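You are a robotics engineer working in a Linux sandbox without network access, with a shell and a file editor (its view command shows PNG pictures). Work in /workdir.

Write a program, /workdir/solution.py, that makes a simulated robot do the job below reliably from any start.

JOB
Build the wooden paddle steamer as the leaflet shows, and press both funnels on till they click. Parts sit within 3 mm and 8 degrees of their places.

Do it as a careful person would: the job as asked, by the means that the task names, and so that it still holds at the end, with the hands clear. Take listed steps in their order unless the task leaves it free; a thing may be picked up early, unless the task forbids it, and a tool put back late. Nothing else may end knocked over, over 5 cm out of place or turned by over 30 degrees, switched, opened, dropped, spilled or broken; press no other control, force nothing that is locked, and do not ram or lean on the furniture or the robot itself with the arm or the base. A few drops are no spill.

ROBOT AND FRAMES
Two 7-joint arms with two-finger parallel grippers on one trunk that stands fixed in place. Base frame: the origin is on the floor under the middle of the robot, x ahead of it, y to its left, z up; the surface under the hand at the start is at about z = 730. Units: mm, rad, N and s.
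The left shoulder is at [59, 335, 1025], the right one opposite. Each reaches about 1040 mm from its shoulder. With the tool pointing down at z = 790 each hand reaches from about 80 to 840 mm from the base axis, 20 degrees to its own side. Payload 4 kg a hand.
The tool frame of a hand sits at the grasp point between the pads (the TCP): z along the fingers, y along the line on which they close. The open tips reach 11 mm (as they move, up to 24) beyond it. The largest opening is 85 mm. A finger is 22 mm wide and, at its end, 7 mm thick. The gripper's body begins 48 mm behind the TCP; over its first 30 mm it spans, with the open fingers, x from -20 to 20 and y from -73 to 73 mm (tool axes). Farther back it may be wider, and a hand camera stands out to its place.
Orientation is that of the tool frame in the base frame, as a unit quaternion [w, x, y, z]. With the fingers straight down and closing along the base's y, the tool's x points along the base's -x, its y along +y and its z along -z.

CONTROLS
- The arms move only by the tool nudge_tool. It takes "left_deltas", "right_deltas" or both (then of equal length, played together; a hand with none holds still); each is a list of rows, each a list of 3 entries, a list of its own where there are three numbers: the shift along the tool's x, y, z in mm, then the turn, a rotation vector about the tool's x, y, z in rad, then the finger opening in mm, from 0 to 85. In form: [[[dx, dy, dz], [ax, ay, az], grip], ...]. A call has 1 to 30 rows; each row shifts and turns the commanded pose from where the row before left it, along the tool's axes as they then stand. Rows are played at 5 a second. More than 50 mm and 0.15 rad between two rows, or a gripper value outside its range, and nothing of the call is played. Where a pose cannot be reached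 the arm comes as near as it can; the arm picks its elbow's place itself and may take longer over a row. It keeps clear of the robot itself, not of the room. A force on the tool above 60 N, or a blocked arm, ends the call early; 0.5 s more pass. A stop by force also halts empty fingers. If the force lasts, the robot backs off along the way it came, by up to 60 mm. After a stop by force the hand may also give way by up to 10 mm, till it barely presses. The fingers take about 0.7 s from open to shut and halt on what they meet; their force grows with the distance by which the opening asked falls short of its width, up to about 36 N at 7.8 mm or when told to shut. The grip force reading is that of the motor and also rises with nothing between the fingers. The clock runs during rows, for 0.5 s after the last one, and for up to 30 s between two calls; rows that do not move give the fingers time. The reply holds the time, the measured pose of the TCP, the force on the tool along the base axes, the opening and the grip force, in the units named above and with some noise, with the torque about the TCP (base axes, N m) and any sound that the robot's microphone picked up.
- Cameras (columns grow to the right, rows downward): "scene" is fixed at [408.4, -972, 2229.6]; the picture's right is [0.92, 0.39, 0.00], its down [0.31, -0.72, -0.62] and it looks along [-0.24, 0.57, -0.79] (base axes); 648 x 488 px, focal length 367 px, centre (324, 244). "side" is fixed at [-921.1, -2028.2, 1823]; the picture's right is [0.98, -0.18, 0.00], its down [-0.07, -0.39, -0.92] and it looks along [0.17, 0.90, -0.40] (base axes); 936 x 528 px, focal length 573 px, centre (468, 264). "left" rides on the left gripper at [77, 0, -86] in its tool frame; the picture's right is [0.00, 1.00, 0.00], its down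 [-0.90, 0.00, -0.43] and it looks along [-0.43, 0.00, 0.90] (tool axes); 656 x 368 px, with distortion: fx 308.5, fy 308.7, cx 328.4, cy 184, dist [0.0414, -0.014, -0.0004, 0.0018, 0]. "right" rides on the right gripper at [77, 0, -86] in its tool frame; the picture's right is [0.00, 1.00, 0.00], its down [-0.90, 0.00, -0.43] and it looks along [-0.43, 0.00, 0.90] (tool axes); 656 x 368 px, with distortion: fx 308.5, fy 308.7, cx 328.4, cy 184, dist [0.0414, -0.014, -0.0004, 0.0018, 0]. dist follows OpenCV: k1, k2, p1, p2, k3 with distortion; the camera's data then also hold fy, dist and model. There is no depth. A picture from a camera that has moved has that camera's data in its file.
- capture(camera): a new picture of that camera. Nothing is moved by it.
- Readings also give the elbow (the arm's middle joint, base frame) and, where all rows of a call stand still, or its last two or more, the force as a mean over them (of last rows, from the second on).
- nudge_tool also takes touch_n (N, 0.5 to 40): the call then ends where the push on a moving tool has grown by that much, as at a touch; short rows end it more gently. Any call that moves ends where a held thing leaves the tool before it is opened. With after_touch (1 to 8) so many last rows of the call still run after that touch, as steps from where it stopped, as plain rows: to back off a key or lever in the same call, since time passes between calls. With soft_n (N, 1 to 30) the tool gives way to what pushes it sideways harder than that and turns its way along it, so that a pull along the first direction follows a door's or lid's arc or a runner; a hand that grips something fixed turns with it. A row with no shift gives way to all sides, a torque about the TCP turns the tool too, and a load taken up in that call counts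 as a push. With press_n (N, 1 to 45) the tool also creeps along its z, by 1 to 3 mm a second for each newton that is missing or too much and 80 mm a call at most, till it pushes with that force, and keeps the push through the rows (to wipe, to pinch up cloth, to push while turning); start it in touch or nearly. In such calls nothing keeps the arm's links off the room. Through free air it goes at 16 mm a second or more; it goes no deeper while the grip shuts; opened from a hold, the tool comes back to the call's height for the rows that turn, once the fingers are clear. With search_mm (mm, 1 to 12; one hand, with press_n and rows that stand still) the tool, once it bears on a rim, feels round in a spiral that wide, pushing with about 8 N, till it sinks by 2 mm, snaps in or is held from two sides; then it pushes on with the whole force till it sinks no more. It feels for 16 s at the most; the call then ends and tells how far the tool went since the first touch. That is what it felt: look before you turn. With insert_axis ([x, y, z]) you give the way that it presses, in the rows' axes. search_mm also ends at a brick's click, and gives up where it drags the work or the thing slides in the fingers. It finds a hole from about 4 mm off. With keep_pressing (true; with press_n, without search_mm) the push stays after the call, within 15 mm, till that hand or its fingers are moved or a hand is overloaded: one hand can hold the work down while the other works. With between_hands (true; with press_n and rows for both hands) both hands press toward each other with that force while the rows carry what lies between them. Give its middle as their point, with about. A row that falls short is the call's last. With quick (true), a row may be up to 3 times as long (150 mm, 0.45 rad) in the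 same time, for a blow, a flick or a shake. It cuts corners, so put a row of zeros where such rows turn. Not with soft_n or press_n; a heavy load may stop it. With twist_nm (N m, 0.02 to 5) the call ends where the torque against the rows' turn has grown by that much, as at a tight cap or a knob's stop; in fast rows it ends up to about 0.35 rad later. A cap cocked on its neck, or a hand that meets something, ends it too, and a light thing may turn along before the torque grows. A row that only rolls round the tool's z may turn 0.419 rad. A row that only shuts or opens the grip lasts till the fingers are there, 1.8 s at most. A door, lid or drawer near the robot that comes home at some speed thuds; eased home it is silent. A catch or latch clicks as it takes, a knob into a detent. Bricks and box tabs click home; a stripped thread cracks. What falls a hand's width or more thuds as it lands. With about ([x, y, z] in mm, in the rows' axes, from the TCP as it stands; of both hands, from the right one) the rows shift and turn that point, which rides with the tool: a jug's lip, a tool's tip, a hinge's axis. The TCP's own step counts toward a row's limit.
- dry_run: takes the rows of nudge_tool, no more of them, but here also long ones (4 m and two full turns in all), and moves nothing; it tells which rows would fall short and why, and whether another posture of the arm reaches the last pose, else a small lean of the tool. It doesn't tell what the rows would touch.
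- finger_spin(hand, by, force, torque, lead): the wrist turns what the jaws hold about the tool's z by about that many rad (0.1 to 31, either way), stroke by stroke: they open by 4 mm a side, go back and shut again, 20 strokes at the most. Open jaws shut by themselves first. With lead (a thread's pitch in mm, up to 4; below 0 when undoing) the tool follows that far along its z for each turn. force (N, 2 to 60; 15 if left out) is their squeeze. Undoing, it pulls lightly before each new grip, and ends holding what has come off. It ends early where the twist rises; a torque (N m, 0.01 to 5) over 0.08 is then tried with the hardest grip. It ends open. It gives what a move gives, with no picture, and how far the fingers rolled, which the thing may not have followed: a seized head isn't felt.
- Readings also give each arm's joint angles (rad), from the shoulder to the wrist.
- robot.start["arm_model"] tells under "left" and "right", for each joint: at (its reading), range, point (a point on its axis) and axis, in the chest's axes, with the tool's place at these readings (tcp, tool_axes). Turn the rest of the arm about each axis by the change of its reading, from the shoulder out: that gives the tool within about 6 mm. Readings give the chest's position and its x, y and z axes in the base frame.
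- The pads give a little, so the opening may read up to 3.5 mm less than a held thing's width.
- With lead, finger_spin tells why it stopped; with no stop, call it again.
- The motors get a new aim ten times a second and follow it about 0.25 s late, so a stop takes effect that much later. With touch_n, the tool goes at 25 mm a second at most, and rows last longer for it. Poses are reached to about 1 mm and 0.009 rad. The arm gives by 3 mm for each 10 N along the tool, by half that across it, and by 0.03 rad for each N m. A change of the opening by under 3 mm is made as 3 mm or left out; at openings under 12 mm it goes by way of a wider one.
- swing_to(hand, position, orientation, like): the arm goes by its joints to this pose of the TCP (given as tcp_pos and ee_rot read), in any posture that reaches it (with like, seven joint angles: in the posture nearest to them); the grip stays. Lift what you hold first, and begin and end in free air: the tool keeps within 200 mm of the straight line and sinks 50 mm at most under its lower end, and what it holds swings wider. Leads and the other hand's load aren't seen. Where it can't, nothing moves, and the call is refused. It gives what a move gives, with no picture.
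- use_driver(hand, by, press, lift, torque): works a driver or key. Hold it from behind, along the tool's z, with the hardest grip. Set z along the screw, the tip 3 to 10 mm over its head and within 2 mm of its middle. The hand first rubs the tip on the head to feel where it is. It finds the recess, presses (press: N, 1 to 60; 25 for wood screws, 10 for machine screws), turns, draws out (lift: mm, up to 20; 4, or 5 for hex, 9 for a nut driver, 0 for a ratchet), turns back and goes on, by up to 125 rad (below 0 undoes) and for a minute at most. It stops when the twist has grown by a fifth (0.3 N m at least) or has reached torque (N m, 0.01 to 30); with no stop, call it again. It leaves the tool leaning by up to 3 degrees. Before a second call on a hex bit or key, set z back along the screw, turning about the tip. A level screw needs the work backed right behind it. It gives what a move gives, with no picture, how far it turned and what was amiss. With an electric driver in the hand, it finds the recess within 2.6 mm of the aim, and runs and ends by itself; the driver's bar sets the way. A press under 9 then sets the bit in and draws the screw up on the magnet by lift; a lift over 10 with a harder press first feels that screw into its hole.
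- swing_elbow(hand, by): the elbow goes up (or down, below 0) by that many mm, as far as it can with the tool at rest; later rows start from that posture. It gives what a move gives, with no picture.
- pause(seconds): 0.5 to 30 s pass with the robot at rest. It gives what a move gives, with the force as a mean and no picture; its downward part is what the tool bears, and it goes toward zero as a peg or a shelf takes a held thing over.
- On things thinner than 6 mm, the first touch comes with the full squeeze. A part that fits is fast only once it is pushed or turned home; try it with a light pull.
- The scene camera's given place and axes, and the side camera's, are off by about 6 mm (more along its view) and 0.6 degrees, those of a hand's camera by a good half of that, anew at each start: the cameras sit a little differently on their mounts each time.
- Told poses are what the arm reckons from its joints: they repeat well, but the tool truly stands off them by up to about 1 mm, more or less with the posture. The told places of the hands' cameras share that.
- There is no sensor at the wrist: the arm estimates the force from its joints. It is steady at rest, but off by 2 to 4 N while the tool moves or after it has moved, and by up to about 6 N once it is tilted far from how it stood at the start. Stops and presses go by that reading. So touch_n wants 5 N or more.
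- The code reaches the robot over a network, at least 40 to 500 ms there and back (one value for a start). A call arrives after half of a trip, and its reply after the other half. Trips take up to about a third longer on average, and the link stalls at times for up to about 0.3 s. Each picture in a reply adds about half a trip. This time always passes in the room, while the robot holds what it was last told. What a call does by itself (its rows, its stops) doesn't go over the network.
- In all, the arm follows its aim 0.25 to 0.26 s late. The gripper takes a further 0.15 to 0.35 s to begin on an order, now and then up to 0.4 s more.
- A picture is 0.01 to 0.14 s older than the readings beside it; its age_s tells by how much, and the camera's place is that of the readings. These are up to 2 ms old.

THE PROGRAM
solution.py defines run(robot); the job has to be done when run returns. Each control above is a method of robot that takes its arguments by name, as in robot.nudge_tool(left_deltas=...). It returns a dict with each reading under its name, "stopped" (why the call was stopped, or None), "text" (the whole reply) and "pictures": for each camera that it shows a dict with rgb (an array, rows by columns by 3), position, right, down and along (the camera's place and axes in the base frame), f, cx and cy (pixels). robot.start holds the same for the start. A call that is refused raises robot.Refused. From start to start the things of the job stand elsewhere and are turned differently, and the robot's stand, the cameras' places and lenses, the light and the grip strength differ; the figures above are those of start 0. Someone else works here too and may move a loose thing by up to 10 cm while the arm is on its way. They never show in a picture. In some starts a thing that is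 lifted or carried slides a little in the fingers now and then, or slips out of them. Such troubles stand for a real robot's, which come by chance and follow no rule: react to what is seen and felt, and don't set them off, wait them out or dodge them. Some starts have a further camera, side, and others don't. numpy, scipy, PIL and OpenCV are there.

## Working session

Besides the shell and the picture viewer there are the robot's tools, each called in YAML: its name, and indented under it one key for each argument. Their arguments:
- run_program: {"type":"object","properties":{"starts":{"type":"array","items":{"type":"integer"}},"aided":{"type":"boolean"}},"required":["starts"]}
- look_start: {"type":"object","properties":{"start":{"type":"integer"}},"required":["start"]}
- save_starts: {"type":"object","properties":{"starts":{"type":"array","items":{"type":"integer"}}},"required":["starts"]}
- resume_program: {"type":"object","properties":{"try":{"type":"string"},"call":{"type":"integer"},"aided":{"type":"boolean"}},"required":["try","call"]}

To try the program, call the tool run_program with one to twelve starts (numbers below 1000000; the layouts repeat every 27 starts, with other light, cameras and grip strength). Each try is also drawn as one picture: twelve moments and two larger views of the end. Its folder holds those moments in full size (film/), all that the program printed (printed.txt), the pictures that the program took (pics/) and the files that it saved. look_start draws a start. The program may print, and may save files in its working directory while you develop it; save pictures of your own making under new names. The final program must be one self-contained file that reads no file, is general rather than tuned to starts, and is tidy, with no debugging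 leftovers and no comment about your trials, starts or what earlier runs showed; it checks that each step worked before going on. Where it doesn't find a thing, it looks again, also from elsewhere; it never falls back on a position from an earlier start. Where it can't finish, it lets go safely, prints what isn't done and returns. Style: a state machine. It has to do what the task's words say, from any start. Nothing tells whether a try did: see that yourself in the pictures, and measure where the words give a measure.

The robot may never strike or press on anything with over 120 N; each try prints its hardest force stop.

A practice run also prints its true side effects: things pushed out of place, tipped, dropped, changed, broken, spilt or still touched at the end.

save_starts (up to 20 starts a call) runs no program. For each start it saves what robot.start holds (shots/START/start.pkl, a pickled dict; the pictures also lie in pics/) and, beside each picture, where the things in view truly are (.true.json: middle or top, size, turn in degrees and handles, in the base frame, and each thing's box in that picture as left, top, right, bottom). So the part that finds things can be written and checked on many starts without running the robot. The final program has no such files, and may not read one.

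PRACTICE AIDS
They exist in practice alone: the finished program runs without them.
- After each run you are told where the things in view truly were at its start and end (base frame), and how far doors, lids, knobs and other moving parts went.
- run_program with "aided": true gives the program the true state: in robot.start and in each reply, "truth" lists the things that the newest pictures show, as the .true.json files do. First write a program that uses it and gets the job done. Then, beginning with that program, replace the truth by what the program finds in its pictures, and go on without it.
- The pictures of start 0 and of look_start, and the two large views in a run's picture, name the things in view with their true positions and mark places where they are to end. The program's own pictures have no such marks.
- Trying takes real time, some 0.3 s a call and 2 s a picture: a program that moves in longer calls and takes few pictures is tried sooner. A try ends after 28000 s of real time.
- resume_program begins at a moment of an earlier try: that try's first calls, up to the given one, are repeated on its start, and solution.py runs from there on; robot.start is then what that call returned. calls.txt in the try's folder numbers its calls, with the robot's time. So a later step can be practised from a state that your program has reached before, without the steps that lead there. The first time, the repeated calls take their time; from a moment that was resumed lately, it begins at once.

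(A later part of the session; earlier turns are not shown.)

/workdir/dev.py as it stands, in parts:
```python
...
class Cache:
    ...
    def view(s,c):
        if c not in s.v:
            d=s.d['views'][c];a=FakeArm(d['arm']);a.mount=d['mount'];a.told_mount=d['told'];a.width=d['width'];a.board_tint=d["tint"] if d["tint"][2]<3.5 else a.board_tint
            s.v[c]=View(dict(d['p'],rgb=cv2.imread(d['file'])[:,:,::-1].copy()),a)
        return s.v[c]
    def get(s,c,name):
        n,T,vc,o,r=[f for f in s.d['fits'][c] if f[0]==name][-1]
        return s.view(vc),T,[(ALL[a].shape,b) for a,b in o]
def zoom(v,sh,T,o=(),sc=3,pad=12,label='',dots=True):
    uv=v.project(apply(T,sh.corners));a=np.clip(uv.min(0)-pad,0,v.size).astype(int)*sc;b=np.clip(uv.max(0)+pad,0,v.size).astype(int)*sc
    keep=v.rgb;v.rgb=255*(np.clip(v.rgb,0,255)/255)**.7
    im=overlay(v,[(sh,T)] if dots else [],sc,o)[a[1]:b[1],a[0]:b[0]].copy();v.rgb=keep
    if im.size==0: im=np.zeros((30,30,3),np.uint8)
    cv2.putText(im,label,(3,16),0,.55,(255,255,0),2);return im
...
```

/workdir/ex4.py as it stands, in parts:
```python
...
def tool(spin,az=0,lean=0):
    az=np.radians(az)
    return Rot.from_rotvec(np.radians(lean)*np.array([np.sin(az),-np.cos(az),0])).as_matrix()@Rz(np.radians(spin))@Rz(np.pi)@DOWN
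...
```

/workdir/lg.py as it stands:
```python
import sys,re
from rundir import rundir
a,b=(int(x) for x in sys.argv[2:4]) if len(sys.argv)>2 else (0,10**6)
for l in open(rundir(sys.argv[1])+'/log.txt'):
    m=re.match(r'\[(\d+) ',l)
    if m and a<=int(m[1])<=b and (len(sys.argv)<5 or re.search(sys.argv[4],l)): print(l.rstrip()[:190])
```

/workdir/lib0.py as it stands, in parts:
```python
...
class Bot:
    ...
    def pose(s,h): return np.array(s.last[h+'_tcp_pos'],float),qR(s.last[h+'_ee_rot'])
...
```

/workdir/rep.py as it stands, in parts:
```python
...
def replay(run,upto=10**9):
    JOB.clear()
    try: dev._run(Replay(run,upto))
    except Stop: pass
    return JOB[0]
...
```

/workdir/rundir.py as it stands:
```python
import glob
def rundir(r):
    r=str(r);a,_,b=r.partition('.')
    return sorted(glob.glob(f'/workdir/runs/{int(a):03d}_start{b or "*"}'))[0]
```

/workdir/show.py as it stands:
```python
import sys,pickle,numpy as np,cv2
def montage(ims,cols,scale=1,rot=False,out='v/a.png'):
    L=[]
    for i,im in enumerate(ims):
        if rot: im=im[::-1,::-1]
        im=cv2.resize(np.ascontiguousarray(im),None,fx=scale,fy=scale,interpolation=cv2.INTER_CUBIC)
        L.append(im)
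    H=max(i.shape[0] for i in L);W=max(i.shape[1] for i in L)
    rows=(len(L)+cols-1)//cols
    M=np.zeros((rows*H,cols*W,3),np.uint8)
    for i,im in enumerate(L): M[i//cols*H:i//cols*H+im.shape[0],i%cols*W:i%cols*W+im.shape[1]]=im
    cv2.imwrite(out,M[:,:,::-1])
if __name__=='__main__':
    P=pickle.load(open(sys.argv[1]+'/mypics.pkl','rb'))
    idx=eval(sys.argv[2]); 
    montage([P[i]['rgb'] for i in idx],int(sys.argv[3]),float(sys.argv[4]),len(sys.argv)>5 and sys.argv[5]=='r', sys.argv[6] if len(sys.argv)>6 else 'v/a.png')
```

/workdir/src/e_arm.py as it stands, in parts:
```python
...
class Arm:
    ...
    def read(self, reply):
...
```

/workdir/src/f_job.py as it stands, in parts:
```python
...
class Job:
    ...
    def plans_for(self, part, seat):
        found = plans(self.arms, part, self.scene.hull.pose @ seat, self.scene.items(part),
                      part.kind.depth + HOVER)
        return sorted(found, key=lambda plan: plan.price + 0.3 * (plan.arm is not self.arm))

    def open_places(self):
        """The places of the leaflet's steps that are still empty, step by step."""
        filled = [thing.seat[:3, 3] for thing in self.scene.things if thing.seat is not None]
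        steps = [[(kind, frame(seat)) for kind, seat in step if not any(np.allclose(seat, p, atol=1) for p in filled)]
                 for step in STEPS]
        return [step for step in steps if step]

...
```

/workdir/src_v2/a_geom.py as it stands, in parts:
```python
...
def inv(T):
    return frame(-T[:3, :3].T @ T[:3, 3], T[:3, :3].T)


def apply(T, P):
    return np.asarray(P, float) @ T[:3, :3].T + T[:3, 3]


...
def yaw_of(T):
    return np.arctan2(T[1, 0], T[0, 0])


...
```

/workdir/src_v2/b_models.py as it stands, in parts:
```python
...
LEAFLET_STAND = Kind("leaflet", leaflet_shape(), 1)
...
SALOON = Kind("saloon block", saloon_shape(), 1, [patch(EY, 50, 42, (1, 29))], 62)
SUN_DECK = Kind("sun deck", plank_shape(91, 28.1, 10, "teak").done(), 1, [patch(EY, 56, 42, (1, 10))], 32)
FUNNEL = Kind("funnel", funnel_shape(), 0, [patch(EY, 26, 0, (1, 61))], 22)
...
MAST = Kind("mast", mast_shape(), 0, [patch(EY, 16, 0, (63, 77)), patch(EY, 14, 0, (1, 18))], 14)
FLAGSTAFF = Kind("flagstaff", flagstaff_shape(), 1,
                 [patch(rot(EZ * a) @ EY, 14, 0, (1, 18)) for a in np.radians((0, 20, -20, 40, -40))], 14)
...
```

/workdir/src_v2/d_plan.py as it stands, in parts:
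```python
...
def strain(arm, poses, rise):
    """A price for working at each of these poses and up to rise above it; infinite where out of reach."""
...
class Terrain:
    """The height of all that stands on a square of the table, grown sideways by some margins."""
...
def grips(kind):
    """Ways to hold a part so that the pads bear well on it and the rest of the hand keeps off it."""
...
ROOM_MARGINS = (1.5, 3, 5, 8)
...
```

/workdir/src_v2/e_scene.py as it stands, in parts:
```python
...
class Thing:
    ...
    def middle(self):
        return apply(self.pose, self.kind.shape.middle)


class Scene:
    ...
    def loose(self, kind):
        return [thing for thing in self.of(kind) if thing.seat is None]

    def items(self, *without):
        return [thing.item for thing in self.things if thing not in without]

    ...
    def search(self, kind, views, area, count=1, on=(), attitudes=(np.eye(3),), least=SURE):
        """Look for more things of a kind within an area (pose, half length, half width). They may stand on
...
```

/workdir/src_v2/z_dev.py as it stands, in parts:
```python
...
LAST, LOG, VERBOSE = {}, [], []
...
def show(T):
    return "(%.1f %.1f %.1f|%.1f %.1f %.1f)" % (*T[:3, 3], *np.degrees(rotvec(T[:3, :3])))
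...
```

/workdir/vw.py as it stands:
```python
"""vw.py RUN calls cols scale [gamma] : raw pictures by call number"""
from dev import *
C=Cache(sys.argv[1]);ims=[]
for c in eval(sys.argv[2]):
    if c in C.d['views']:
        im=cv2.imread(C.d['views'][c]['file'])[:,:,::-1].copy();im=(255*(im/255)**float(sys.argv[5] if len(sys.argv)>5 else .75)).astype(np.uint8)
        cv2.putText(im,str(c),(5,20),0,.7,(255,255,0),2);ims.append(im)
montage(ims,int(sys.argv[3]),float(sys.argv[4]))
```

run_program:
  starts: [7,8,9,10,11,12,13,14]
  aided: true

```text
start 7: the program ran to its end; ended at 501 s after 277 calls; force stops 0; side effects: none; picture: runs/015_start7/film.png
truly, at the start (base frame, mm): steamer hull middle [628.0, -30.0, 796.0], turned -94.0 degrees; saloon block middle [770.0, -157.0, 754.0], turned -91.0 degrees; sun deck middle [785.0, 77.0, 744.0], turned -96.0 degrees; wheelhouse middle [765.0, -304.0, 755.0], turned -82.0 degrees; paddle box middle [607.0, 252.0, 758.0], turned -86.0 degrees; paddle box middle [564.0, -311.0, 758.0], turned -104.0 degrees; lifeboat middle [666.0, 243.0, 748.0], turned -100.0 degrees; capstan middle [625.0, -300.0, 749.0], turned -94.0 degrees; mast middle [739.0, 287.0, 806.0], turned -94.0 degrees; flagstaff middle [727.0, 231.0, 785.0], turned -4.0 degrees; steamer funnel middle [805.0, 224.0, 770.0], turned -94.0 degrees; steamer funnel middle [690.0, -299.0, 770.0], turned -94.0 degrees
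truly, at the end (base frame, mm): steamer hull middle [628.0, -30.0, 796.0], turned -94.0 degrees; saloon block middle [628.0, -33.0, 806.0], turned -94.0 degrees; sun deck middle [628.0, -32.0, 826.0], turned -94.0 degrees; wheelhouse middle [625.0, -82.0, 847.0], turned -94.0 degrees; paddle box middle [570.0, -26.0, 810.0], turned -94.0 degrees; paddle box middle [686.0, -33.0, 810.0], turned 86.0 degrees; lifeboat middle [637.0, 95.0, 800.0], turned 86.0 degrees; capstan middle [617.0, -189.0, 801.0], turned -96.0 degrees; mast middle [620.0, -150.0, 836.0], turned -98.0 degrees; flagstaff middle [642.0, 158.0, 815.0], turned -97.0 degrees; steamer funnel middle [629.0, -14.0, 862.0], turned -84.0 degrees; steamer funnel middle [632.0, 28.0, 862.0], turned -98.0 degrees
[277 501s] END cpu 64

start 8: the program ran to its end; ended at 439 s after 268 calls; force stops 0; side effects: none; picture: runs/015_start8/film.png
truly, at the start (base frame, mm): steamer hull middle [597.0, -31.0, 796.0], turned -92.0 degrees; saloon block middle [744.0, -153.0, 754.0], turned -89.0 degrees; sun deck middle [750.0, 82.0, 744.0], turned -94.0 degrees; wheelhouse middle [744.0, -300.0, 755.0], turned -80.0 degrees; paddle box middle [565.0, 250.0, 758.0], turned -84.0 degrees; paddle box middle [544.0, -315.0, 758.0], turned -102.0 degrees; lifeboat middle [625.0, 243.0, 748.0], turned -98.0 degrees; capstan middle [604.0, -302.0, 749.0], turned -92.0 degrees; mast middle [696.0, 289.0, 806.0], turned -92.0 degrees; flagstaff middle [686.0, 233.0, 785.0], turned -2.0 degrees; steamer funnel middle [764.0, 229.0, 770.0], turned -92.0 degrees; steamer funnel middle [669.0, -298.0, 770.0], turned -92.0 degrees; mast holder middle [695.0, 261.0, 750.0], turned -92.0 degrees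; steamer project board middle [652.0, -33.0, 734.0], turned -92.0 degrees
truly, at the end (base frame, mm): steamer hull middle [597.0, -31.0, 796.0], turned -92.0 degrees; saloon block middle [597.0, -34.0, 806.0], turned -91.0 degrees; sun deck middle [597.0, -34.0, 826.0], turned -91.0 degrees; wheelhouse middle [596.0, -83.0, 847.0], turned -91.0 degrees; paddle box middle [539.0, -29.0, 810.0], turned -92.0 degrees; paddle box middle [655.0, -33.0, 810.0], turned -91.0 degrees; lifeboat middle [601.0, 94.0, 800.0], turned 89.0 degrees; capstan middle [593.0, -191.0, 801.0], turned -97.0 degrees; mast middle [594.0, -151.0, 836.0], turned -94.0 degrees; flagstaff middle [603.0, 157.0, 815.0], turned -93.0 degrees; steamer funnel middle [598.0, -15.0, 862.0], turned -94.0 degrees; steamer funnel middle [599.0, 27.0, 862.0], turned -95.0 degrees
[268 438s] END cpu 59

start 9: the program ran to its end; ended at 56 s after 30 calls; force stops 0; side effects: none; picture: runs/015_start9/film.png
truly, at the start (base frame, mm): steamer hull middle [614.0, 51.0, 796.0], turned -86.0 degrees; saloon block middle [773.0, -56.0, 754.0], turned -83.0 degrees; sun deck middle [755.0, 179.0, 744.0], turned -88.0 degrees; wheelhouse middle [788.0, -202.0, 755.0], turned -74.0 degrees; paddle box middle [554.0, 327.0, 758.0], turned -78.0 degrees; paddle box middle [590.0, -237.0, 758.0], turned -96.0 degrees; lifeboat middle [614.0, 327.0, 748.0], turned -92.0 degrees; capstan middle [649.0, -217.0, 749.0], turned -86.0 degrees; mast middle [680.0, 380.0, 806.0], turned -86.0 degrees; flagstaff middle [676.0, 323.0, 785.0], turned 4.0 degrees; steamer funnel middle [754.0, 327.0, 770.0], turned -86.0 degrees; steamer funnel middle [713.0, -207.0, 770.0], turned -86.0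 degrees; mast holder middle [682.0, 352.0, 750.0], turned -86.0 degrees; steamer project board middle [669.0, 55.0, 734.0], turned -86.0 degrees
truly, at the end (base frame, mm): steamer hull middle [614.0, 51.0, 796.0], turned -86.0 degrees; saloon block middle [773.0, -56.0, 754.0], turned -83.0 degrees; sun deck middle [755.0, 179.0, 744.0], turned -88.0 degrees; wheelhouse middle [788.0, -202.0, 755.0], turned -74.0 degrees; paddle box middle [554.0, 327.0, 758.0], turned -78.0 degrees; paddle box middle [590.0, -237.0, 758.0], turned -96.0 degrees; lifeboat middle [614.0, 327.0, 748.0], turned -92.0 degrees; capstan middle [649.0, -217.0, 749.0], turned -86.0 degrees; steamer funnel middle [754.0, 327.0, 770.0], turned -86.0 degrees; steamer funnel middle [713.0, -207.0, 770.0], turned -86.0 degrees; steamer project board middle [669.0, 55.0, 734.0], turned -86.0 degrees; paddle steamer leaflet middle [941.0, 75.0, 863.0], turned -86.0 degrees; mast holder middle [682.0, 352.0, 750.0], turned -86.0 degrees
[30 56s] TROUBLE choose no grip was found None
Traceback (most recent call last):
  File "solution.py", line 1659, in run
    _run(robot)
    ~~~~^^^^^^^
  File "solution.py", line 1602, in run
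    state = state()
  File "solution.py", line 1578, in recover
    if arm.holding:
       ^^^^^^^^^^^
AttributeError: 'NoneType' object has no attribute 'holding'

[30 56s] END cpu 32

start 10: the program ran to its end; ended at 137 s after 71 calls; force stops 0; side effects: none; picture: runs/015_start10/film.png
truly, at the start (base frame, mm): steamer hull middle [623.0, 83.0, 796.0], turned -81.0 degrees; saloon block middle [791.0, -9.0, 754.0], turned -78.0 degrees; sun deck middle [752.0, 223.0, 744.0], turned -83.0 degrees; wheelhouse middle [819.0, -153.0, 755.0], turned -69.0 degrees; paddle box middle [539.0, 353.0, 758.0], turned -73.0 degrees; paddle box middle [625.0, -205.0, 758.0], turned -91.0 degrees; lifeboat middle [599.0, 358.0, 748.0], turned -87.0 degrees; capstan middle [682.0, -181.0, 749.0], turned -81.0 degrees; mast middle [660.0, 417.0, 806.0], turned -81.0 degrees; flagstaff middle [661.0, 360.0, 785.0], turned 9.0 degrees; steamer funnel middle [738.0, 371.0, 770.0], turned -81.0 degrees; steamer funnel middle [745.0, -165.0, 770.0], turned -81.0 degrees; steamer project board middle [678.0, 92.0, 734.0], turned -81.0 degrees; mast holder middle [665.0, 389.0, 750.0], turned -81.0 degrees
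truly, at the end (base frame, mm): steamer hull middle [624.0, 83.0, 796.0], turned -81.0 degrees; saloon block middle [624.0, 80.0, 806.0], turned -81.0 degrees; sun deck middle [752.0, 223.0, 744.0], turned -83.0 degrees; wheelhouse middle [819.0, -153.0, 755.0], turned -69.0 degrees; paddle box middle [539.0, 353.0, 758.0], turned -73.0 degrees; paddle box middle [625.0, -205.0, 758.0], turned -91.0 degrees; lifeboat middle [599.0, 358.0, 748.0], turned -87.0 degrees; capstan middle [682.0, -181.0, 749.0], turned -81.0 degrees; mast middle [660.0, 417.0, 806.0], turned -81.0 degrees; steamer funnel middle [738.0, 371.0, 770.0], turned -81.0 degrees; steamer funnel middle [745.0, -165.0, 770.0], turned -81.0 degrees; steamer project board middle [678.0, 92.0, 734.0], turned -81.0 degrees
[50 113s] TROUBLE choose no grip was found (626.2 73.2 887.7|119.0 -100.7 34.2)
[55 120s] TROUBLE choose no grip was found (565.7 72.5 946.7|173.3 -0.4 48.6)
[59 124s] TROUBLE choose no grip was found (504.1 71.2 945.4|-173.3 -0.4 -48.4)
[63 128s] TROUBLE choose no grip was found (442.6 70.5 945.7|173.2 -0.4 48.6)
[67 132s] TROUBLE choose no grip was found (380.9 70.3 944.9|173.3 -0.4 48.4)
[71 136s] TROUBLE choose no grip was found (319.7 68.6 945.4|-173.0 -0.2 -48.7)
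[71 136s] END cpu 35

start 11: the program ran to its end; ended at 443 s after 286 calls; force stops 0; side effects: none; picture: runs/015_start11/film.png
truly, at the start (base frame, mm): steamer hull middle [618.0, 108.0, 796.0], turned -82.0 degrees; saloon block middle [784.0, 12.0, 754.0], turned -79.0 degrees; sun deck middle [750.0, 245.0, 744.0], turned -84.0 degrees; wheelhouse middle [809.0, -133.0, 755.0], turned -70.0 degrees; paddle box middle [539.0, 379.0, 758.0], turned -74.0 degrees; paddle box middle [614.0, -181.0, 758.0], turned -92.0 degrees; lifeboat middle [599.0, 383.0, 748.0], turned -88.0 degrees; capstan middle [671.0, -157.0, 749.0], turned -82.0 degrees; mast middle [662.0, 440.0, 806.0], turned -82.0 degrees; flagstaff middle [661.0, 384.0, 785.0], turned 8.0 degrees; steamer funnel middle [739.0, 393.0, 770.0], turned -82.0 degrees; steamer funnel middle [735.0, -143.0, 770.0], turned -82.0 degrees; mast holder middle [666.0, 413.0, 750.0], turned -82.0 degrees; steamer project board middle [673.0, 116.0, 734.0], turned -82.0 degrees
truly, at the end (base frame, mm): steamer hull middle [619.0, 108.0, 796.0], turned -82.0 degrees; saloon block middle [619.0, 105.0, 806.0], turned -82.0 degrees; sun deck middle [620.0, 105.0, 826.0], turned -82.0 degrees; wheelhouse middle [626.0, 56.0, 847.0], turned -82.0 degrees; paddle box middle [677.0, 116.0, 810.0], turned -82.0 degrees; paddle box middle [561.0, 99.0, 810.0], turned -82.0 degrees; lifeboat middle [601.0, 231.0, 800.0], turned 98.0 degrees; capstan middle [641.0, -51.0, 801.0], turned -87.0 degrees; mast middle [636.0, -11.0, 836.0], turned -90.0 degrees; flagstaff middle [594.0, 294.0, 815.0], turned -91.0 degrees; steamer funnel middle [611.0, 165.0, 862.0], turned -76.0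 degrees; steamer funnel middle [617.0, 124.0, 862.0], turned -75.0 degrees; mast holder middle [666.0, 413.0, 750.0], turned -82.0 degrees
[42 92s] TROUBLE carry the part slipped out of the fingers (748.7 37.9 838.1|120.0 -100.1 34.1)
[286 443s] END cpu 60

start 12: the program ran to its end; ended at 530 s after 291 calls; force stops 0; side effects: none; picture: runs/015_start12/film.png
truly, at the start (base frame, mm): steamer hull middle [600.0, -19.0, 796.0], turned -91.0 degrees; saloon block middle [748.0, -139.0, 754.0], turned -88.0 degrees; sun deck middle [751.0, 96.0, 744.0], turned -93.0 degrees; wheelhouse middle [751.0, -286.0, 755.0], turned -79.0 degrees; paddle box middle [564.0, 261.0, 758.0], turned -83.0 degrees; paddle box middle [550.0, -303.0, 758.0], turned -101.0 degrees; lifeboat middle [624.0, 256.0, 748.0], turned -97.0 degrees; capstan middle [611.0, -289.0, 749.0], turned -91.0 degrees; mast middle [695.0, 302.0, 806.0], turned -91.0 degrees; flagstaff middle [685.0, 247.0, 785.0], turned -1.0 degrees; steamer funnel middle [764.0, 243.0, 770.0], turned -91.0 degrees; steamer funnel middle [676.0, -285.0, 770.0], turned -91.0 degrees; steamer project board middle [655.0, -20.0, 734.0], turned -91.0 degrees; mast holder middle [694.0, 274.0, 750.0], turned -91.0 degrees
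truly, at the end (base frame, mm): steamer hull middle [601.0, -19.0, 796.0], turned -91.0 degrees; saloon block middle [601.0, -22.0, 806.0], turned -91.0 degrees; sun deck middle [601.0, -22.0, 826.0], turned -91.0 degrees; wheelhouse middle [600.0, -71.0, 847.0], turned -91.0 degrees; paddle box middle [543.0, -18.0, 810.0], turned -91.0 degrees; paddle box middle [659.0, -20.0, 810.0], turned -91.0 degrees; lifeboat middle [603.0, 106.0, 800.0], turned -90.0 degrees; capstan middle [598.0, -179.0, 801.0], turned -90.0 degrees; mast middle [599.0, -139.0, 836.0], turned -93.0 degrees; flagstaff middle [604.0, 169.0, 815.0], turned -92.0 degrees; steamer funnel middle [601.0, -3.0, 862.0], turned -92.0 degrees; steamer funnel middle [602.0, 39.0, 862.0], turned -92.0 degrees
[291 530s] END cpu 60

start 13: the program ran to its end; ended at 323 s after 185 calls; force stops 0; side effects: none; picture: runs/015_start13/film.png
truly, at the start (base frame, mm): steamer hull middle [600.0, 86.0, 796.0], turned -83.0 degrees; saloon block middle [764.0, -12.0, 754.0], turned -80.0 degrees; sun deck middle [734.0, 221.0, 744.0], turned -85.0 degrees; wheelhouse middle [787.0, -158.0, 755.0], turned -71.0 degrees; paddle box middle [525.0, 358.0, 758.0], turned -75.0 degrees; paddle box middle [592.0, -203.0, 758.0], turned -93.0 degrees; lifeboat middle [585.0, 361.0, 748.0], turned -89.0 degrees; capstan middle [649.0, -180.0, 749.0], turned -83.0 degrees; mast middle [649.0, 417.0, 806.0], turned -83.0 degrees; flagstaff middle [647.0, 361.0, 785.0], turned 7.0 degrees; steamer funnel middle [725.0, 369.0, 770.0], turned -83.0 degrees; steamer funnel middle [713.0, -167.0, 770.0], turned -83.0 degrees; mast holder middle [652.0, 390.0, 750.0], turned -83.0 degrees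; steamer project board middle [655.0, 93.0, 734.0], turned -83.0 degrees
truly, at the end (base frame, mm): steamer hull middle [601.0, 86.0, 796.0], turned -83.0 degrees; saloon block middle [601.0, 82.0, 806.0], turned -83.0 degrees; sun deck middle [601.0, 83.0, 826.0], turned -83.0 degrees; wheelhouse middle [607.0, 34.0, 847.0], turned -83.0 degrees; paddle box middle [658.0, 93.0, 810.0], turned 97.0 degrees; paddle box middle [592.0, -203.0, 758.0], turned -93.0 degrees; lifeboat middle [585.0, 361.0, 748.0], turned -89.0 degrees; capstan middle [649.0, -180.0, 749.0], turned -83.0 degrees; mast middle [649.0, 417.0, 806.0], turned -83.0 degrees; flagstaff middle [647.0, 361.0, 785.0], turned 7.0 degrees; steamer funnel middle [593.0, 143.0, 862.0], turned -75.0 degrees; steamer funnel middle [599.0, 101.0, 862.0], turned -76.0 degrees; mast holder middle [652.0, 390.0, 750.0], turned -83.0 degrees
[170 308s] TROUBLE approach the paddle box is not where it was (534.3 320.9 821.2|-135.8 110.0 10.2)
[175 314s] TROUBLE choose no grip was found (473.2 321.3 945.6|173.2 0.2 48.7)
[179 318s] TROUBLE choose no grip was found (410.3 320.4 945.5|173.5 -0.2 48.0)
[181 319s] TROUBLE recover the left arm finds no way (410.8 320.7 995.6|173.4 -0.2 48.0)
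[183 321s] TROUBLE recover the left arm finds no way (410.3 320.0 1045.6|173.4 -0.2 48.0)
[185 323s] TROUBLE recover the left arm finds no way (410.8 319.8 1095.4|173.4 -0.2 48.0)
[185 323s] END cpu 49

start 14: the program ran to its end; ended at 453 s after 284 calls; force stops 0; side effects: none; picture: runs/015_start14/film.png
truly, at the start (base frame, mm): steamer hull middle [596.0, -96.0, 796.0], turned -98.0 degrees; saloon block middle [729.0, -233.0, 754.0], turned -95.0 degrees; sun deck middle [761.0, 0.0, 744.0], turned -100.0 degrees; wheelhouse middle [715.0, -380.0, 755.0], turned -86.0 degrees; paddle box middle [594.0, 187.0, 758.0], turned -90.0 degrees; paddle box middle [514.0, -373.0, 758.0], turned -108.0 degrees; lifeboat middle [653.0, 174.0, 748.0], turned -104.0 degrees; capstan middle [575.0, -366.0, 749.0], turned -98.0 degrees; mast middle [729.0, 212.0, 806.0], turned -98.0 degrees; flagstaff middle [713.0, 157.0, 785.0], turned -8.0 degrees; steamer funnel middle [790.0, 145.0, 770.0], turned -98.0 degrees; steamer funnel middle [640.0, -370.0, 770.0], turned -98.0 degrees; mast holder middle [725.0, 184.0, 750.0], turned -98.0 degrees; steamer project board middle [651.0, -104.0, 734.0], turned -98.0 degrees
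truly, at the end (base frame, mm): steamer hull middle [597.0, -96.0, 796.0], turned -98.0 degrees; saloon block middle [597.0, -99.0, 806.0], turned -98.0 degrees; sun deck middle [597.0, -99.0, 826.0], turned -98.0 degrees; wheelhouse middle [590.0, -148.0, 847.0], turned -97.0 degrees; paddle box middle [540.0, -89.0, 810.0], turned -98.0 degrees; paddle box middle [655.0, -104.0, 810.0], turned -98.0 degrees; lifeboat middle [614.0, 28.0, 800.0], turned 83.0 degrees; capstan middle [575.0, -255.0, 802.0], turned -103.0 degrees; mast middle [581.0, -215.0, 837.0], turned -89.0 degrees; flagstaff middle [623.0, 90.0, 815.0], turned -99.0 degrees; steamer funnel middle [599.0, -80.0, 862.0], turned -75.0 degrees; steamer funnel middle [605.0, -39.0, 862.0], turned -91.0 degrees
[37 88s] TROUBLE approach the saloon block is not where it was (728.7 -232.4 808.7|-132.5 -121.5 -0.2)
[284 453s] END cpu 63
```

```bash
cd /workdir && python lg.py 15.9 0 40; python lg.py 15.10 20 56 'search|==|dry|TROU'; python lg.py 15.13 165 180; python lg.py 15.11 0 300 'flagstaff'; python lg.py 15.11 260 290
```

```text
[7 16s] board [666.  53.] [320. 754.] 4
[7 16s] search hull [0.62 0.28 0.24 0.14 0.05]
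[7 16s] search leaflet [0.72 0.29 0.   0.   0.  ]
[16 31s] right mount [ 79.26  -0.59 -84.49] [-0.11 -0.03  0.19] hull (614.3 50.5 738.0|-0.0 0.0 -85.8) [array([0.59, 0.94]), array([0.73, 0.62]), array([0.64, 0.68]), array([0.63, 0.71])]
[30 56s] left mount [ 79.38   3.7  -89.84] [-0.1  -0.13  0.45] hull (613.8 50.5 738.3|-0.0 0.1 -85.9) [array([0.63, 0.85]), array([0.68, 0.72]), array([0.7, 0.7]), array([0.67, 0.72])]
[30 56s] search saloon block [0.87 0.85 0.76 0.62 0.62 0.53]
[30 56s] search wheelhouse [0.86 0.66 0.65 0.35 0.29 0.26]
[30 56s] search funnel [0.65 0.64 0.6  0.59 0.59 0.53]
[30 56s] search paddle box [0.79 0.57 0.52 0.51 0.49 0.46]
[30 56s] search capstan [0.88 0.65 0.54 0.2  0.11 0.07]
[30 56s] search lifeboat [0.62 0.61 0.56 0.2  0.17 0.16]
[30 56s] search sun deck [0.67 0.6  0.45 0.39 0.39 0.38]
[30 56s] search mast holder [0.69 0.67 0.61 0.34 0.33 0.29]
[30 56s] search mast [0.6  0.56 0.5  0.29 0.18 0.11]
[30 56s] search flagstaff [0.49 0.46 0.38 0.37 0.35 0.3 ]
[30 56s] TROUBLE choose no grip was found None
[30 56s] END cpu 32
[30 60s] search saloon block [0.88 0.59 0.56 0.43 0.42 0.41]
[30 60s] search wheelhouse [0.88 0.74 0.63 0.42 0.33 0.25]
[30 60s] search funnel [0.74 0.72 0.66 0.63 0.6  0.59]
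[30 60s] search paddle box [0.83 0.76 0.7  0.53 0.51 0.5 ]
[30 60s] search capstan [0.81 0.61 0.61 0.18 0.14]
[30 60s] search lifeboat [0.66 0.58 0.54 0.17 0.15 0.15]
[30 60s] search sun deck [0.73 0.61 0.57 0.45 0.45 0.4 ]
[30 60s] search mast holder [0.71 0.69 0.64 0.47 0.39 0.31]
[30 60s] search mast [0.7  0.58 0.25 0.24 0.14 0.11]
[30 60s] search flagstaff [0.54 0.53 0.5  0.5  0.47 0.45]
[30 60s] == saloon block left 4.7 w 50 pitch 32 [ 7.24  0.   42.44] 66 60
[50 113s] TROUBLE choose no grip was found (626.2 73.2 887.7|119.0 -100.7 34.2)
[55 120s] TROUBLE choose no grip was found (565.7 72.5 946.7|173.3 -0.4 48.6)
[165 301s] verify [0.6 1. ] (0.3 0.0 2.5|-0.1 0.1 0.3)
[165 301s] == paddle box left 6.2 w 22 pitch -8 [-9.54  0.   35.15] 38 27
[170 308s] close look 0.0 1.0 (0.0 0.0 0.0|0.0 0.0 0.0)
[170 308s] TROUBLE approach the paddle box is not where it was (534.3 320.9 821.2|-135.8 110.0 10.2)
[175 314s]    review hull 0.68 0.56 (-1.0 -0.5 0.6|0.1 0.1 0.4)
[175 314s]    review lifeboat 0.66 1.0 (-0.5 0.9 0.3|0.0 0.0 -0.3)
[175 314s]    review mast holder 0.83 0.88 (0.4 2.1 0.2|-0.0 -0.0 -0.2)
[175 314s]    review mast 0.69 0.87 (-0.9 -0.8 0.0|-0.0 -0.0 0.2)
[175 314s]    review flagstaff 0.58 0.95 (-1.4 1.4 -0.0|-0.0 -0.0 4.1)
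[175 314s] search paddle box []
[175 314s] TROUBLE choose no grip was found (473.2 321.3 945.6|173.2 0.2 48.7)
[179 318s]    review hull 0.61 0.56 (-0.4 -0.0 0.3|0.1 0.1 0.3)
[179 318s]    review lifeboat 0.73 1.0 (0.1 0.3 0.2|-0.0 0.0 0.2)
[179 318s]    review mast holder 0.8 0.6 (0.2 0.1 0.0|-0.0 -0.0 -0.0)
[179 318s] search paddle box []
[179 318s] TROUBLE choose no grip was found (410.3 320.4 945.5|173.5 -0.2 48.0)
[30 58s] search flagstaff [0.56 0.55 0.52 0.47 0.46 0.45]
[262 410s] == flagstaff left 2.2 w 14 pitch 0 [ 0.    0.   25.89] 30 24
[262 410s] verify [0.66 1.  ] (0.1 -0.3 0.4|0.3 0.2 0.1)
[262 410s] == flagstaff left 2.2 w 14 pitch 0 [ 0.    0.   25.89] 30 24
[267 414s] close look 0.68 1.0 (-0.5 -0.4 0.1|-0.0 -0.0 1.8)
[270 421s] at take (-0.6 0.2 0.1|0.1 -0.1 -0.4) 0.66 0.9 (-0.7 0.3 0.0|-0.1 -0.0 0.5)
[271 422s] width 14.0 [-1.6 -0.5  1.7]
[275 428s] held 0.41 (0.3 0.1 0.3|-0.0 0.2 0.0) 0.42 (-0.2 0.1 0.5|-0.0 1.2 0.0)
[275 428s]    hull [0.61 0.28] (-0.7 -1.0 0.6|-0.0 0.0 -0.2) off (0.6 -0.3 38.1|-0.0 -0.2 0.1)
[277 429s] held 0.39 (0.2 0.1 0.3|-0.1 0.3 0.0) 0.42 (0.1 0.1 0.4|-0.1 0.8 0.0)
[277 429s]    hull [0.77 0.27] (0.5 -0.6 0.3|-0.0 -0.0 -0.3) off (-0.2 0.2 17.7|0.1 -0.4 -0.0)
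[278 432s] insert True [-0.57  0.89 11.2 ] [-1.1  0.6  0.3]
[279 434s] push 12 {}  [-6.7  3.2 12.1] 817.7
[279 434s] left [-0.07  0.69 -0.9 ]
[282 438s] verify [0.53 0.99] (0.1 -0.1 0.3|-0.5 0.6 -3.8)
[286 443s] END cpu 60
```

```bash
cd /workdir && cat > t8.py <<'E'
from rep import *
VERBOSE.clear()
for run,upto,kind in(('15.9',31,SALOON),('15.10',51,SUN_DECK)):
    job=replay(run,upto-1);part=job.scene.loose(kind)[0];seat=job.open_places()[0][0][1]
    print(run,show(part.pose),[(t.kind.name,t.middle.round()) for t in job.scene.things if t.kind in(LEAFLET_STAND,FLAGSTAFF,MAST,FUNNEL)])
    print(job.plans_for(part,seat)[:1])
    for a in job.arms:
        for g in grips(kind)[::len(grips(kind))//1]: pass
        ok=[(round(np.degrees(np.arcsin(g.tool[2,0]))),g.tool[:3,3].round()) for g in grips(kind) if np.isfinite(strain(a,(part.pose@g.tool)[None],16))[0] and np.isfinite(strain(a,(job.scene.hull.pose@seat@g.tool)[None],kind.depth+7))[0]]
        print(a.name,len(ok),sorted(set(o[0] for o in ok)))
    ter=Terrain(job.scene.items(part),part.pose[:3,3],300,1.0,ROOM_MARGINS)
    im=np.clip((ter.layers[...,0]-725)*2,0,255).astype(np.uint8);cv2.imwrite(f'v/t{run}.png',im)
cv2.imwrite('v/a.png',np.hstack([cv2.imread(f'v/t{r}.png') for r in('15.9','15.10')]))
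E
python t8.py; python vw.py 15.13 "[170,175,179]" 3 .7; cp v/a.png v/b.png; python t8.py >/dev/null
```

```text
[30 56s] TROUBLE choose no grip was found NoneTraceback (most recent call last):
  File "/workdir/t8.py", line 4, in <module>
    job=replay(run,upto-1);part=job.scene.loose(kind)[0];seat=job.open_places()[0][0][1]
  File "/workdir/rep.py", line 43, in replay
    try: dev._run(Replay(run,upto))
         ~~~~~~~~^^^^^^^^^^^^^^^^^^
  File "/workdir/src/f_job.py", line 362, in run
    state = state()
  File "/workdir/src/f_job.py", line 338, in recover
    if arm.holding:
       ^^^^^^^^^^^
AttributeError: 'NoneType' object has no attribute 'holding'
Traceback (most recent call last):
  File "/workdir/t8.py", line 4, in <module>
    job=replay(run,upto-1);part=job.scene.loose(kind)[0];seat=job.open_places()[0][0][1]
  File "/workdir/rep.py", line 43, in replay
    try: dev._run(Replay(run,upto))
         ~~~~~~~~^^^^^^^^^^^^^^^^^^
  File "/workdir/src/f_job.py", line 362, in run
    state = state()
  File "/workdir/src/f_job.py", line 338, in recover
    if arm.holding:
       ^^^^^^^^^^^
AttributeError: 'NoneType' object has no attribute 'holding'
```

View /workdir/v/b.png

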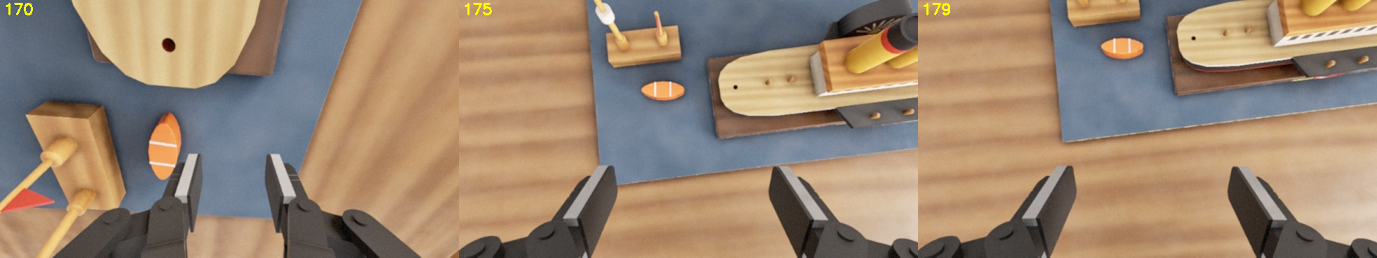

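```bash
cd /workdir && sed -i 's/    except Stop: pass/    except (Stop,AttributeError): pass/' rep.py && python t8.py; cat > t12.py <<'E'
from dev import *
for run in ['15.13','14.1','14.3','14.6']:
    C=Cache(run);c=min(c for c in C.d['fits'] if any(f[0]=='paddle box' for f in C.d['fits'][c]))
    print(run,[(f[2],show(f[1]),np.round(f[4],2)) for f in sorted([f for f in C.d['fits'][c] if f[0]=='paddle box'],key=lambda f:-f[4][0])[:4]])
E
python t12.py
```

```text
[30 56s] TROUBLE choose no grip was found None
15.9 (772.1 -55.7 739.4|0.0 -0.1 -82.5) [('leaflet', array([866., 235., 863.])), ('funnel', array([754., 326., 769.])), ('funnel', array([ 714., -207.,  769.])), ('mast', array([680., 379., 806.])), ('flagstaff', array([676., 323., 784.]))]
[]
right 0 []
left 216 [-48, -40, -32, -24, 24, 32, 40, 48]
[50 113s] TROUBLE choose no grip was found (626.2 73.2 887.7|119.0 -100.7 34.2)
15.10 (754.0 222.1 737.5|0.1 -0.0 -82.8) [('leaflet', array([861., 319., 863.])), ('funnel', array([741., 371., 769.])), ('funnel', array([ 746., -165.,  770.])), ('mast', array([662., 416., 806.])), ('flagstaff', array([663., 360., 784.]))]
[]
right 0 []
left 112 [-48, -40, -32, -24, -16, -8, 0, 8, 16, 24, 32, 40, 48]
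15.13 [(21, '(524.3 359.2 737.0|0.0 0.1 106.4)', array([0.74, 1.  ])), (7, '(525.2 358.6 737.2|0.0 0.1 106.5)', array([0.69, 1.  ])), (7, '(533.2 330.3 736.9|-0.0 -0.0 101.8)', array([0.47, 0.93])), (24, '(524.6 358.5 736.8|-0.0 -0.0 105.7)', array([0.45, 1.  ]))]
14.1 [(7, '(583.4 250.1 737.5|-0.0 0.0 95.1)', array([0.71, 1.  ])), (21, '(583.1 249.0 737.7|0.0 0.0 95.7)', array([0.7 , 0.57])), (21, '(548.8 -313.2 737.9|0.1 0.0 76.6)', array([0.67, 1.  ])), (24, '(582.3 250.3 737.7|-0.0 -0.0 95.2)', array([0.64, 1.  ]))]
14.3 [(21, '(589.9 254.2 738.1|0.0 0.0 95.5)', array([0.65, 0.79])), (24, '(589.2 255.9 738.0|-0.0 -0.0 95.8)', array([0.59, 1.  ])), (7, '(588.6 253.3 738.0|0.0 0.1 96.8)', array([0.55, 0.98])), (21, '(560.7 -308.9 738.4|-0.0 -0.0 79.2)', array([0.46, 1.  ]))]
14.6 [(6, '(523.1 368.0 740.7|0.0 0.0 108.4)', array([0.67, 1.  ])), (9, '(614.7 -195.8 742.2|-0.0 -0.0 90.0)', array([0.59, 1.  ])), (20, '(523.6 362.0 740.4|-0.0 0.1 108.5)', array([0.58, 1.  ])), (6, '(615.7 -197.2 741.5|0.0 -0.0 89.6)', array([0.56, 0.88]))]
```

View /workdir/v/a.png

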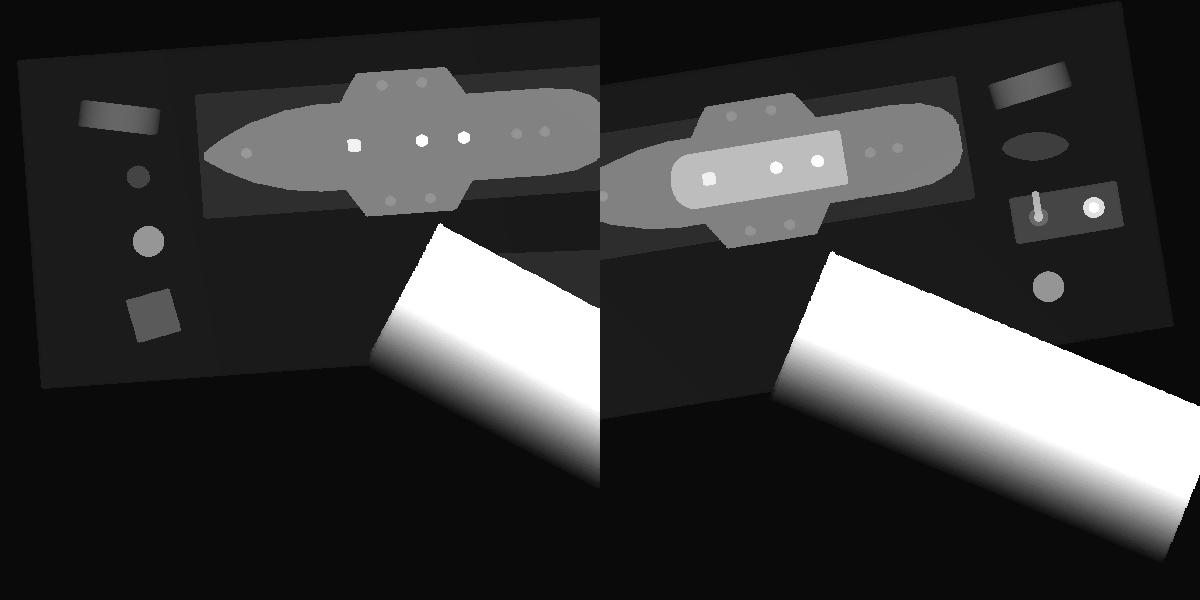

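```bash
cd /workdir && cat > tr.py <<'E'
from dev import *
import re
TN={'steamer funnel':'funnel','steamer hull':'hull','steamer project board':'board'}
def truths(C,c,name):
    t=C.log[c][2].get('truth') or []
    if isinstance(t,dict): t=t.get('things',[])
    return [x for x in t if TN.get(x['name'],x['name'])==name]
def held_events(run):
    C=Cache(run);L=open(rundir(run)+'/log.txt').read().splitlines();out=[]
    for l in L:
        c=int(l[1:].split()[0])
        if ' == ' in l: name=re.search(r'== (.*) (left|right)',l)[1]
        if '] width' in l: ref=c+1
        if '] held ' in l and c in C.d['fits']: out.append((name,ref,c,l))
    return C,out
def in_tool(C,c,name):
    v=C.d['views'][c];T=truths(C,c,name)
    if not T: return None
    t=min(T,key=lambda t:np.linalg.norm(t['centre']-v['pose'][:3,3]))
    return apply(inv(v['pose']),t['centre']),t['tilt'],t['yaw']
if __name__=='__main__':
  for run in sys.argv[1:]:
    C,E=held_events(run)
    for name,ref,c,l in E:
        a,b=in_tool(C,ref,name),in_tool(C,c,name)
        if a is None or b is None: print(run,c,name,'no truth');continue
        m=re.search(r'held (\S+) (\(.*?\)) (\S+) (\(.*?\))',l);d=b[0]-a[0]
        if np.linalg.norm(d)>1.8 or float(m[3])>1.12*float(m[1]) or b[1]>1: print(run,c,name,'true',d.round(1),'tilt',b[1],'|',m[1],m[3],m[4])
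E
python tr.py 15.7 15.8 15.10 15.11 15.12 15.13 15.14; cat > t12.py <<'E'
from tr import *
for run in '15.7 15.8 15.11 15.12 15.14'.split():
    C=Cache(run);print(run)
    for c in sorted(C.d['fits']):
        F=[f for f in C.d['fits'][c] if f[0]=='flagstaff'];t=truths(C,c,'flagstaff')
        if F and t and c>100: print('  ',c,'est %.1f'%np.degrees(yaw_of(F[0][1])),'true',t[0]['yaw'],t[0]['tilt'],end=';')
    print()
E
python t12.py
```

```text
15.7 158 paddle box true [-0.8 -2.3  0.8] tilt 1 | 0.42 0.42 (-0.4 -0.0 0.3|0.0 -0.1 -0.1)
15.7 160 paddle box true [-0.5 -2.7  0.3] tilt 0 | 0.22 0.22 (-0.4 -0.0 0.4|0.1 0.1 -0.1)
15.7 205 capstan true [-0.7  0.8  2.7] tilt 0 | 0.2 0.21 (-0.1 -0.1 0.7|-0.0 -0.7 0.0)
15.8 194 capstan true [ 0.9  0.2 -0.1] tilt 0 | 0.17 0.32 (0.2 0.0 1.5|-0.0 -2.0 -0.0)
15.8 196 capstan true [ 0.3 -0.1  0.3] tilt 2 | 0.15 0.28 (-0.0 0.1 1.8|-0.0 -1.3 -0.0)
15.8 217 lifeboat true [ 0.2 -3.2  1. ] tilt 0 | 0.55 0.55 (0.1 -0.1 0.1|-0.0 -0.1 -0.1)
15.8 219 lifeboat true [-0.4 -2.  -0.3] tilt 0 | 0.56 0.56 (0.3 -0.1 -0.0|-0.1 -0.2 -0.2)
15.8 237 mast true [-1.  -0.4  2.1] tilt 1 | 0.49 0.49 (-0.3 0.2 0.5|0.6 -0.0 0.1)
15.11 102 funnel true [ 0.7 -1.6 -0.8] tilt 0 | 0.66 0.66 (-0.0 0.1 0.0|0.2 -0.0 0.0)
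15.11 212 capstan true [-0.1 -0.2 -0.6] tilt 0 | 0.14 0.17 (0.5 0.1 -0.1|-0.0 -2.4 0.0)
15.11 214 capstan true [-0.1  0.1 -0.2] tilt 0 | 0.11 0.13 (0.2 -0.0 0.2|0.0 -1.0 0.0)
15.12 249 mast true [-1.4 -1.5  1.2] tilt 1 | 0.39 0.39 (-0.1 0.4 0.3|0.2 0.1 0.0)
15.12 269 flagstaff true [1.6 1.2 0.2] tilt 0 | 0.54 0.54 (0.0 0.2 0.2|0.1 0.1 -0.0)
15.12 276 flagstaff true [ 3.   0.7 -1.5] tilt 6 | 0.39 0.53 (1.7 -0.2 0.7|-0.2 -5.9 0.0)
15.12 278 flagstaff true [ 2.7  1.3 -1.6] tilt 5 | 0.41 0.58 (1.8 -0.1 0.5|-0.2 -5.7 0.0)
15.12 280 flagstaff true [ 2.7  0.8 -0.9] tilt 0 | 0.47 0.6 (1.9 -0.1 0.4|-0.2 -5.6 0.0)
15.7
   258 est -3.8 true -4.0 0;   261 est -3.6 true -4.0 0;   266 est -93.5 true -93.0 1;   268 est -94.0 true -93.0 0;   273 est -97.2 true -97.0 0;
15.8
   249 est -1.5 true -2.0 0;   252 est -1.6 true -2.0 0;   257 est -91.7 true -92.0 0;   259 est -91.6 true -92.0 0;   264 est -92.8 true -93.0 0;
15.11
   267 est 7.6 true 8.0 0;   270 est 8.1 true 8.0 0;   275 est -82.1 true -91.0 1;   277 est -82.5 true -91.0 1;   282 est -86.4 true -91.0 0;
15.12
   261 est -0.8 true -1.0 0;   264 est -0.8 true -1.0 0;   269 est -91.0 true -91.0 0;   271 est -91.0 true -91.0 0;   276 est -91.4 true -92.0 6;   278 est -91.4 true -92.0 5;   280 est -91.4 true -92.0 0;   287 est -92.1 true -92.0 0;
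15.14
   265 est -7.7 true -8.0 0;   268 est -7.7 true -8.0 0;   273 est -97.8 true -98.0 1;   275 est -97.7 true -98.0 0;   280 est -99.7 true -99.0 0;
```

```bash
cd /workdir && cat > t12.py <<'E'
from tr import *
C=Cache('15.11')
for c in range(268,283):
    t=truths(C,c,'flagstaff');r=C.log[c][2]
    print(c,C.log[c][0],t and (t[0]['centre'],t[0]['yaw'],t[0]['tilt']),r.get('left_tcp_pos'),r.get('left_wrist_force'))
ims=[]
for run,c in(('15.11',272),('15.11',275),('15.11',282),('15.7',266),('15.7',273),('15.14',280)):
    C=Cache(run);v=C.view(c);F=[f for d in(c,c-2) for f in C.d['fits'].get(d,[]) if f[0]=='flagstaff'];ims.append(zoom(v,FLAGSTAFF.shape,F[0][1],(),3,30))
montage(ims,6,1)
E
python t12.py; python lg.py 15.12 268 290
```

```text
268 nudge_tool ([661.0, 384.0, 785.0], 8.0, 0) [670.7, 383.8, 866.4] [-1.8, 0.2, 0.1]
269 nudge_tool ([661.0, 384.0, 785.0], 8.0, 0) [670.0, 383.7, 787.4] [-1.7, -0.6, 1.5]
270 capture ([661.0, 384.0, 785.0], 8.0, 0) None None
271 nudge_tool ([661.0, 383.0, 785.0], 8.0, 0) [670.1, 383.7, 787.9] [-1.6, -0.5, 1.7]
272 capture ([661.0, 383.0, 785.0], 8.0, 0) None None
273 nudge_tool ([662.0, 383.0, 815.0], 8.0, 0) [670.7, 384.0, 818.1] [-1.5, 0.6, -1.4]
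274 nudge_tool ([593.0, 294.0, 853.0], -91.0, 1) [593.2, 284.5, 856.2] [0.2, -0.7, -0.5]
275 capture ([593.0, 293.0, 853.0], -91.0, 1) None None
276 nudge_tool ([594.0, 294.0, 833.0], -91.0, 1) [593.8, 285.0, 836.3] [-1.2, 0.4, 0.2]
277 capture ([594.0, 294.0, 833.0], -91.0, 1) None None
278 nudge_tool ([593.0, 295.0, 827.0], -91.0, 1) [593.1, 285.5, 829.8] [-1.1, 0.6, 0.3]
279 nudge_tool ([594.0, 294.0, 815.0], -91.0, 0) [593.6, 285.3, 817.7] [-6.7, 3.2, 12.1]
280 nudge_tool ([594.0, 294.0, 815.0], -91.0, 0) [593.5, 285.2, 817.6] [-1.8, -0.3, 0.4]
281 nudge_tool ([594.0, 294.0, 815.0], -91.0, 0) [593.1, 285.3, 871.9] [-1.6, -0.2, -2.0]
282 capture ([594.0, 294.0, 815.0], -91.0, 0) None None
[269 485s] held 0.54 (0.1 0.2 0.2|0.1 -0.0 -0.0) 0.54 (0.0 0.2 0.2|0.1 0.1 -0.0)
[269 485s]    hull [0.69 0.28] (0.3 -0.9 0.3|-0.0 0.0 -0.2) off (-0.2 0.3 37.2|-0.0 0.2 0.1)
[271 487s] held 0.55 (0.1 0.2 0.2|0.1 0.1 -0.0) 0.55 (-0.0 0.2 0.3|0.1 0.3 -0.0)
[271 487s]    hull [0.79 0.25] (0.1 -0.8 0.5|-0.0 0.0 -0.3) off (-0.8 -0.8 18.6|-0.0 -0.4 0.4)
[272 491s] insert True [ 0.57  0.42 12.57] [ 0.2 -0.4  1.5]
[273 493s] push 12 {}  [-2.9  0.7 10.8] 831.1
[274 499s] push 10 {'search_mm': 3}  sank and bears again, or is held from [0.4 1.1 1.2] 825.4
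[275 501s] push 12 {}  [-3.3  2.6 11.4] 825.0
[275 501s] left [ 0.47 -0.28  6.37]
[276 501s] held 0.39 (0.3 -0.3 0.4|-0.1 -0.3 0.0) 0.53 (1.7 -0.2 0.7|-0.2 -5.9 0.0)
[276 501s]    hull [0.78 0.24] (0.9 0.4 0.1|0.0 -0.0 -0.0) off (-1.0 0.2 5.6|-1.0 5.2 0.1)
[278 503s] held 0.41 (0.2 -0.2 0.4|-0.1 -0.3 0.0) 0.58 (1.8 -0.1 0.5|-0.2 -5.7 0.0)
[278 503s]    hull [0.77 0.25] (-0.1 -0.1 0.1|-0.0 -0.0 -0.0) off (-0.6 -0.2 18.0|-1.0 5.0 0.1)
[280 505s] held 0.47 (0.3 -0.1 0.5|-0.1 -0.4 0.0) 0.6 (1.9 -0.1 0.4|-0.2 -5.6 0.0)
[280 505s]    hull [0.75 0.28] (0.1 0.3 0.0|0.0 -0.0 0.1) off (-0.0 0.8 19.9|0.2 -0.0 0.0)
[281 508s] insert True [-0.41 -0.55 12.22] [-0.2 -1.1  1.2]
[282 511s] push 12 {}  [-3.6  0.5 12.4] 831.6
[283 518s] push 10 {'search_mm': 3}  sank and bears again, or is held from [ 0.  -1.6  0. ] 822.8
[284 520s] push 12 {}  [-3.8 -1.4 10.8] 817.7
[284 520s] left [-1.01  2.15 -1.68]
[287 523s] verify [0.57 1.  ] (-0.5 -0.4 0.2|-0.1 0.2 -0.8)
```

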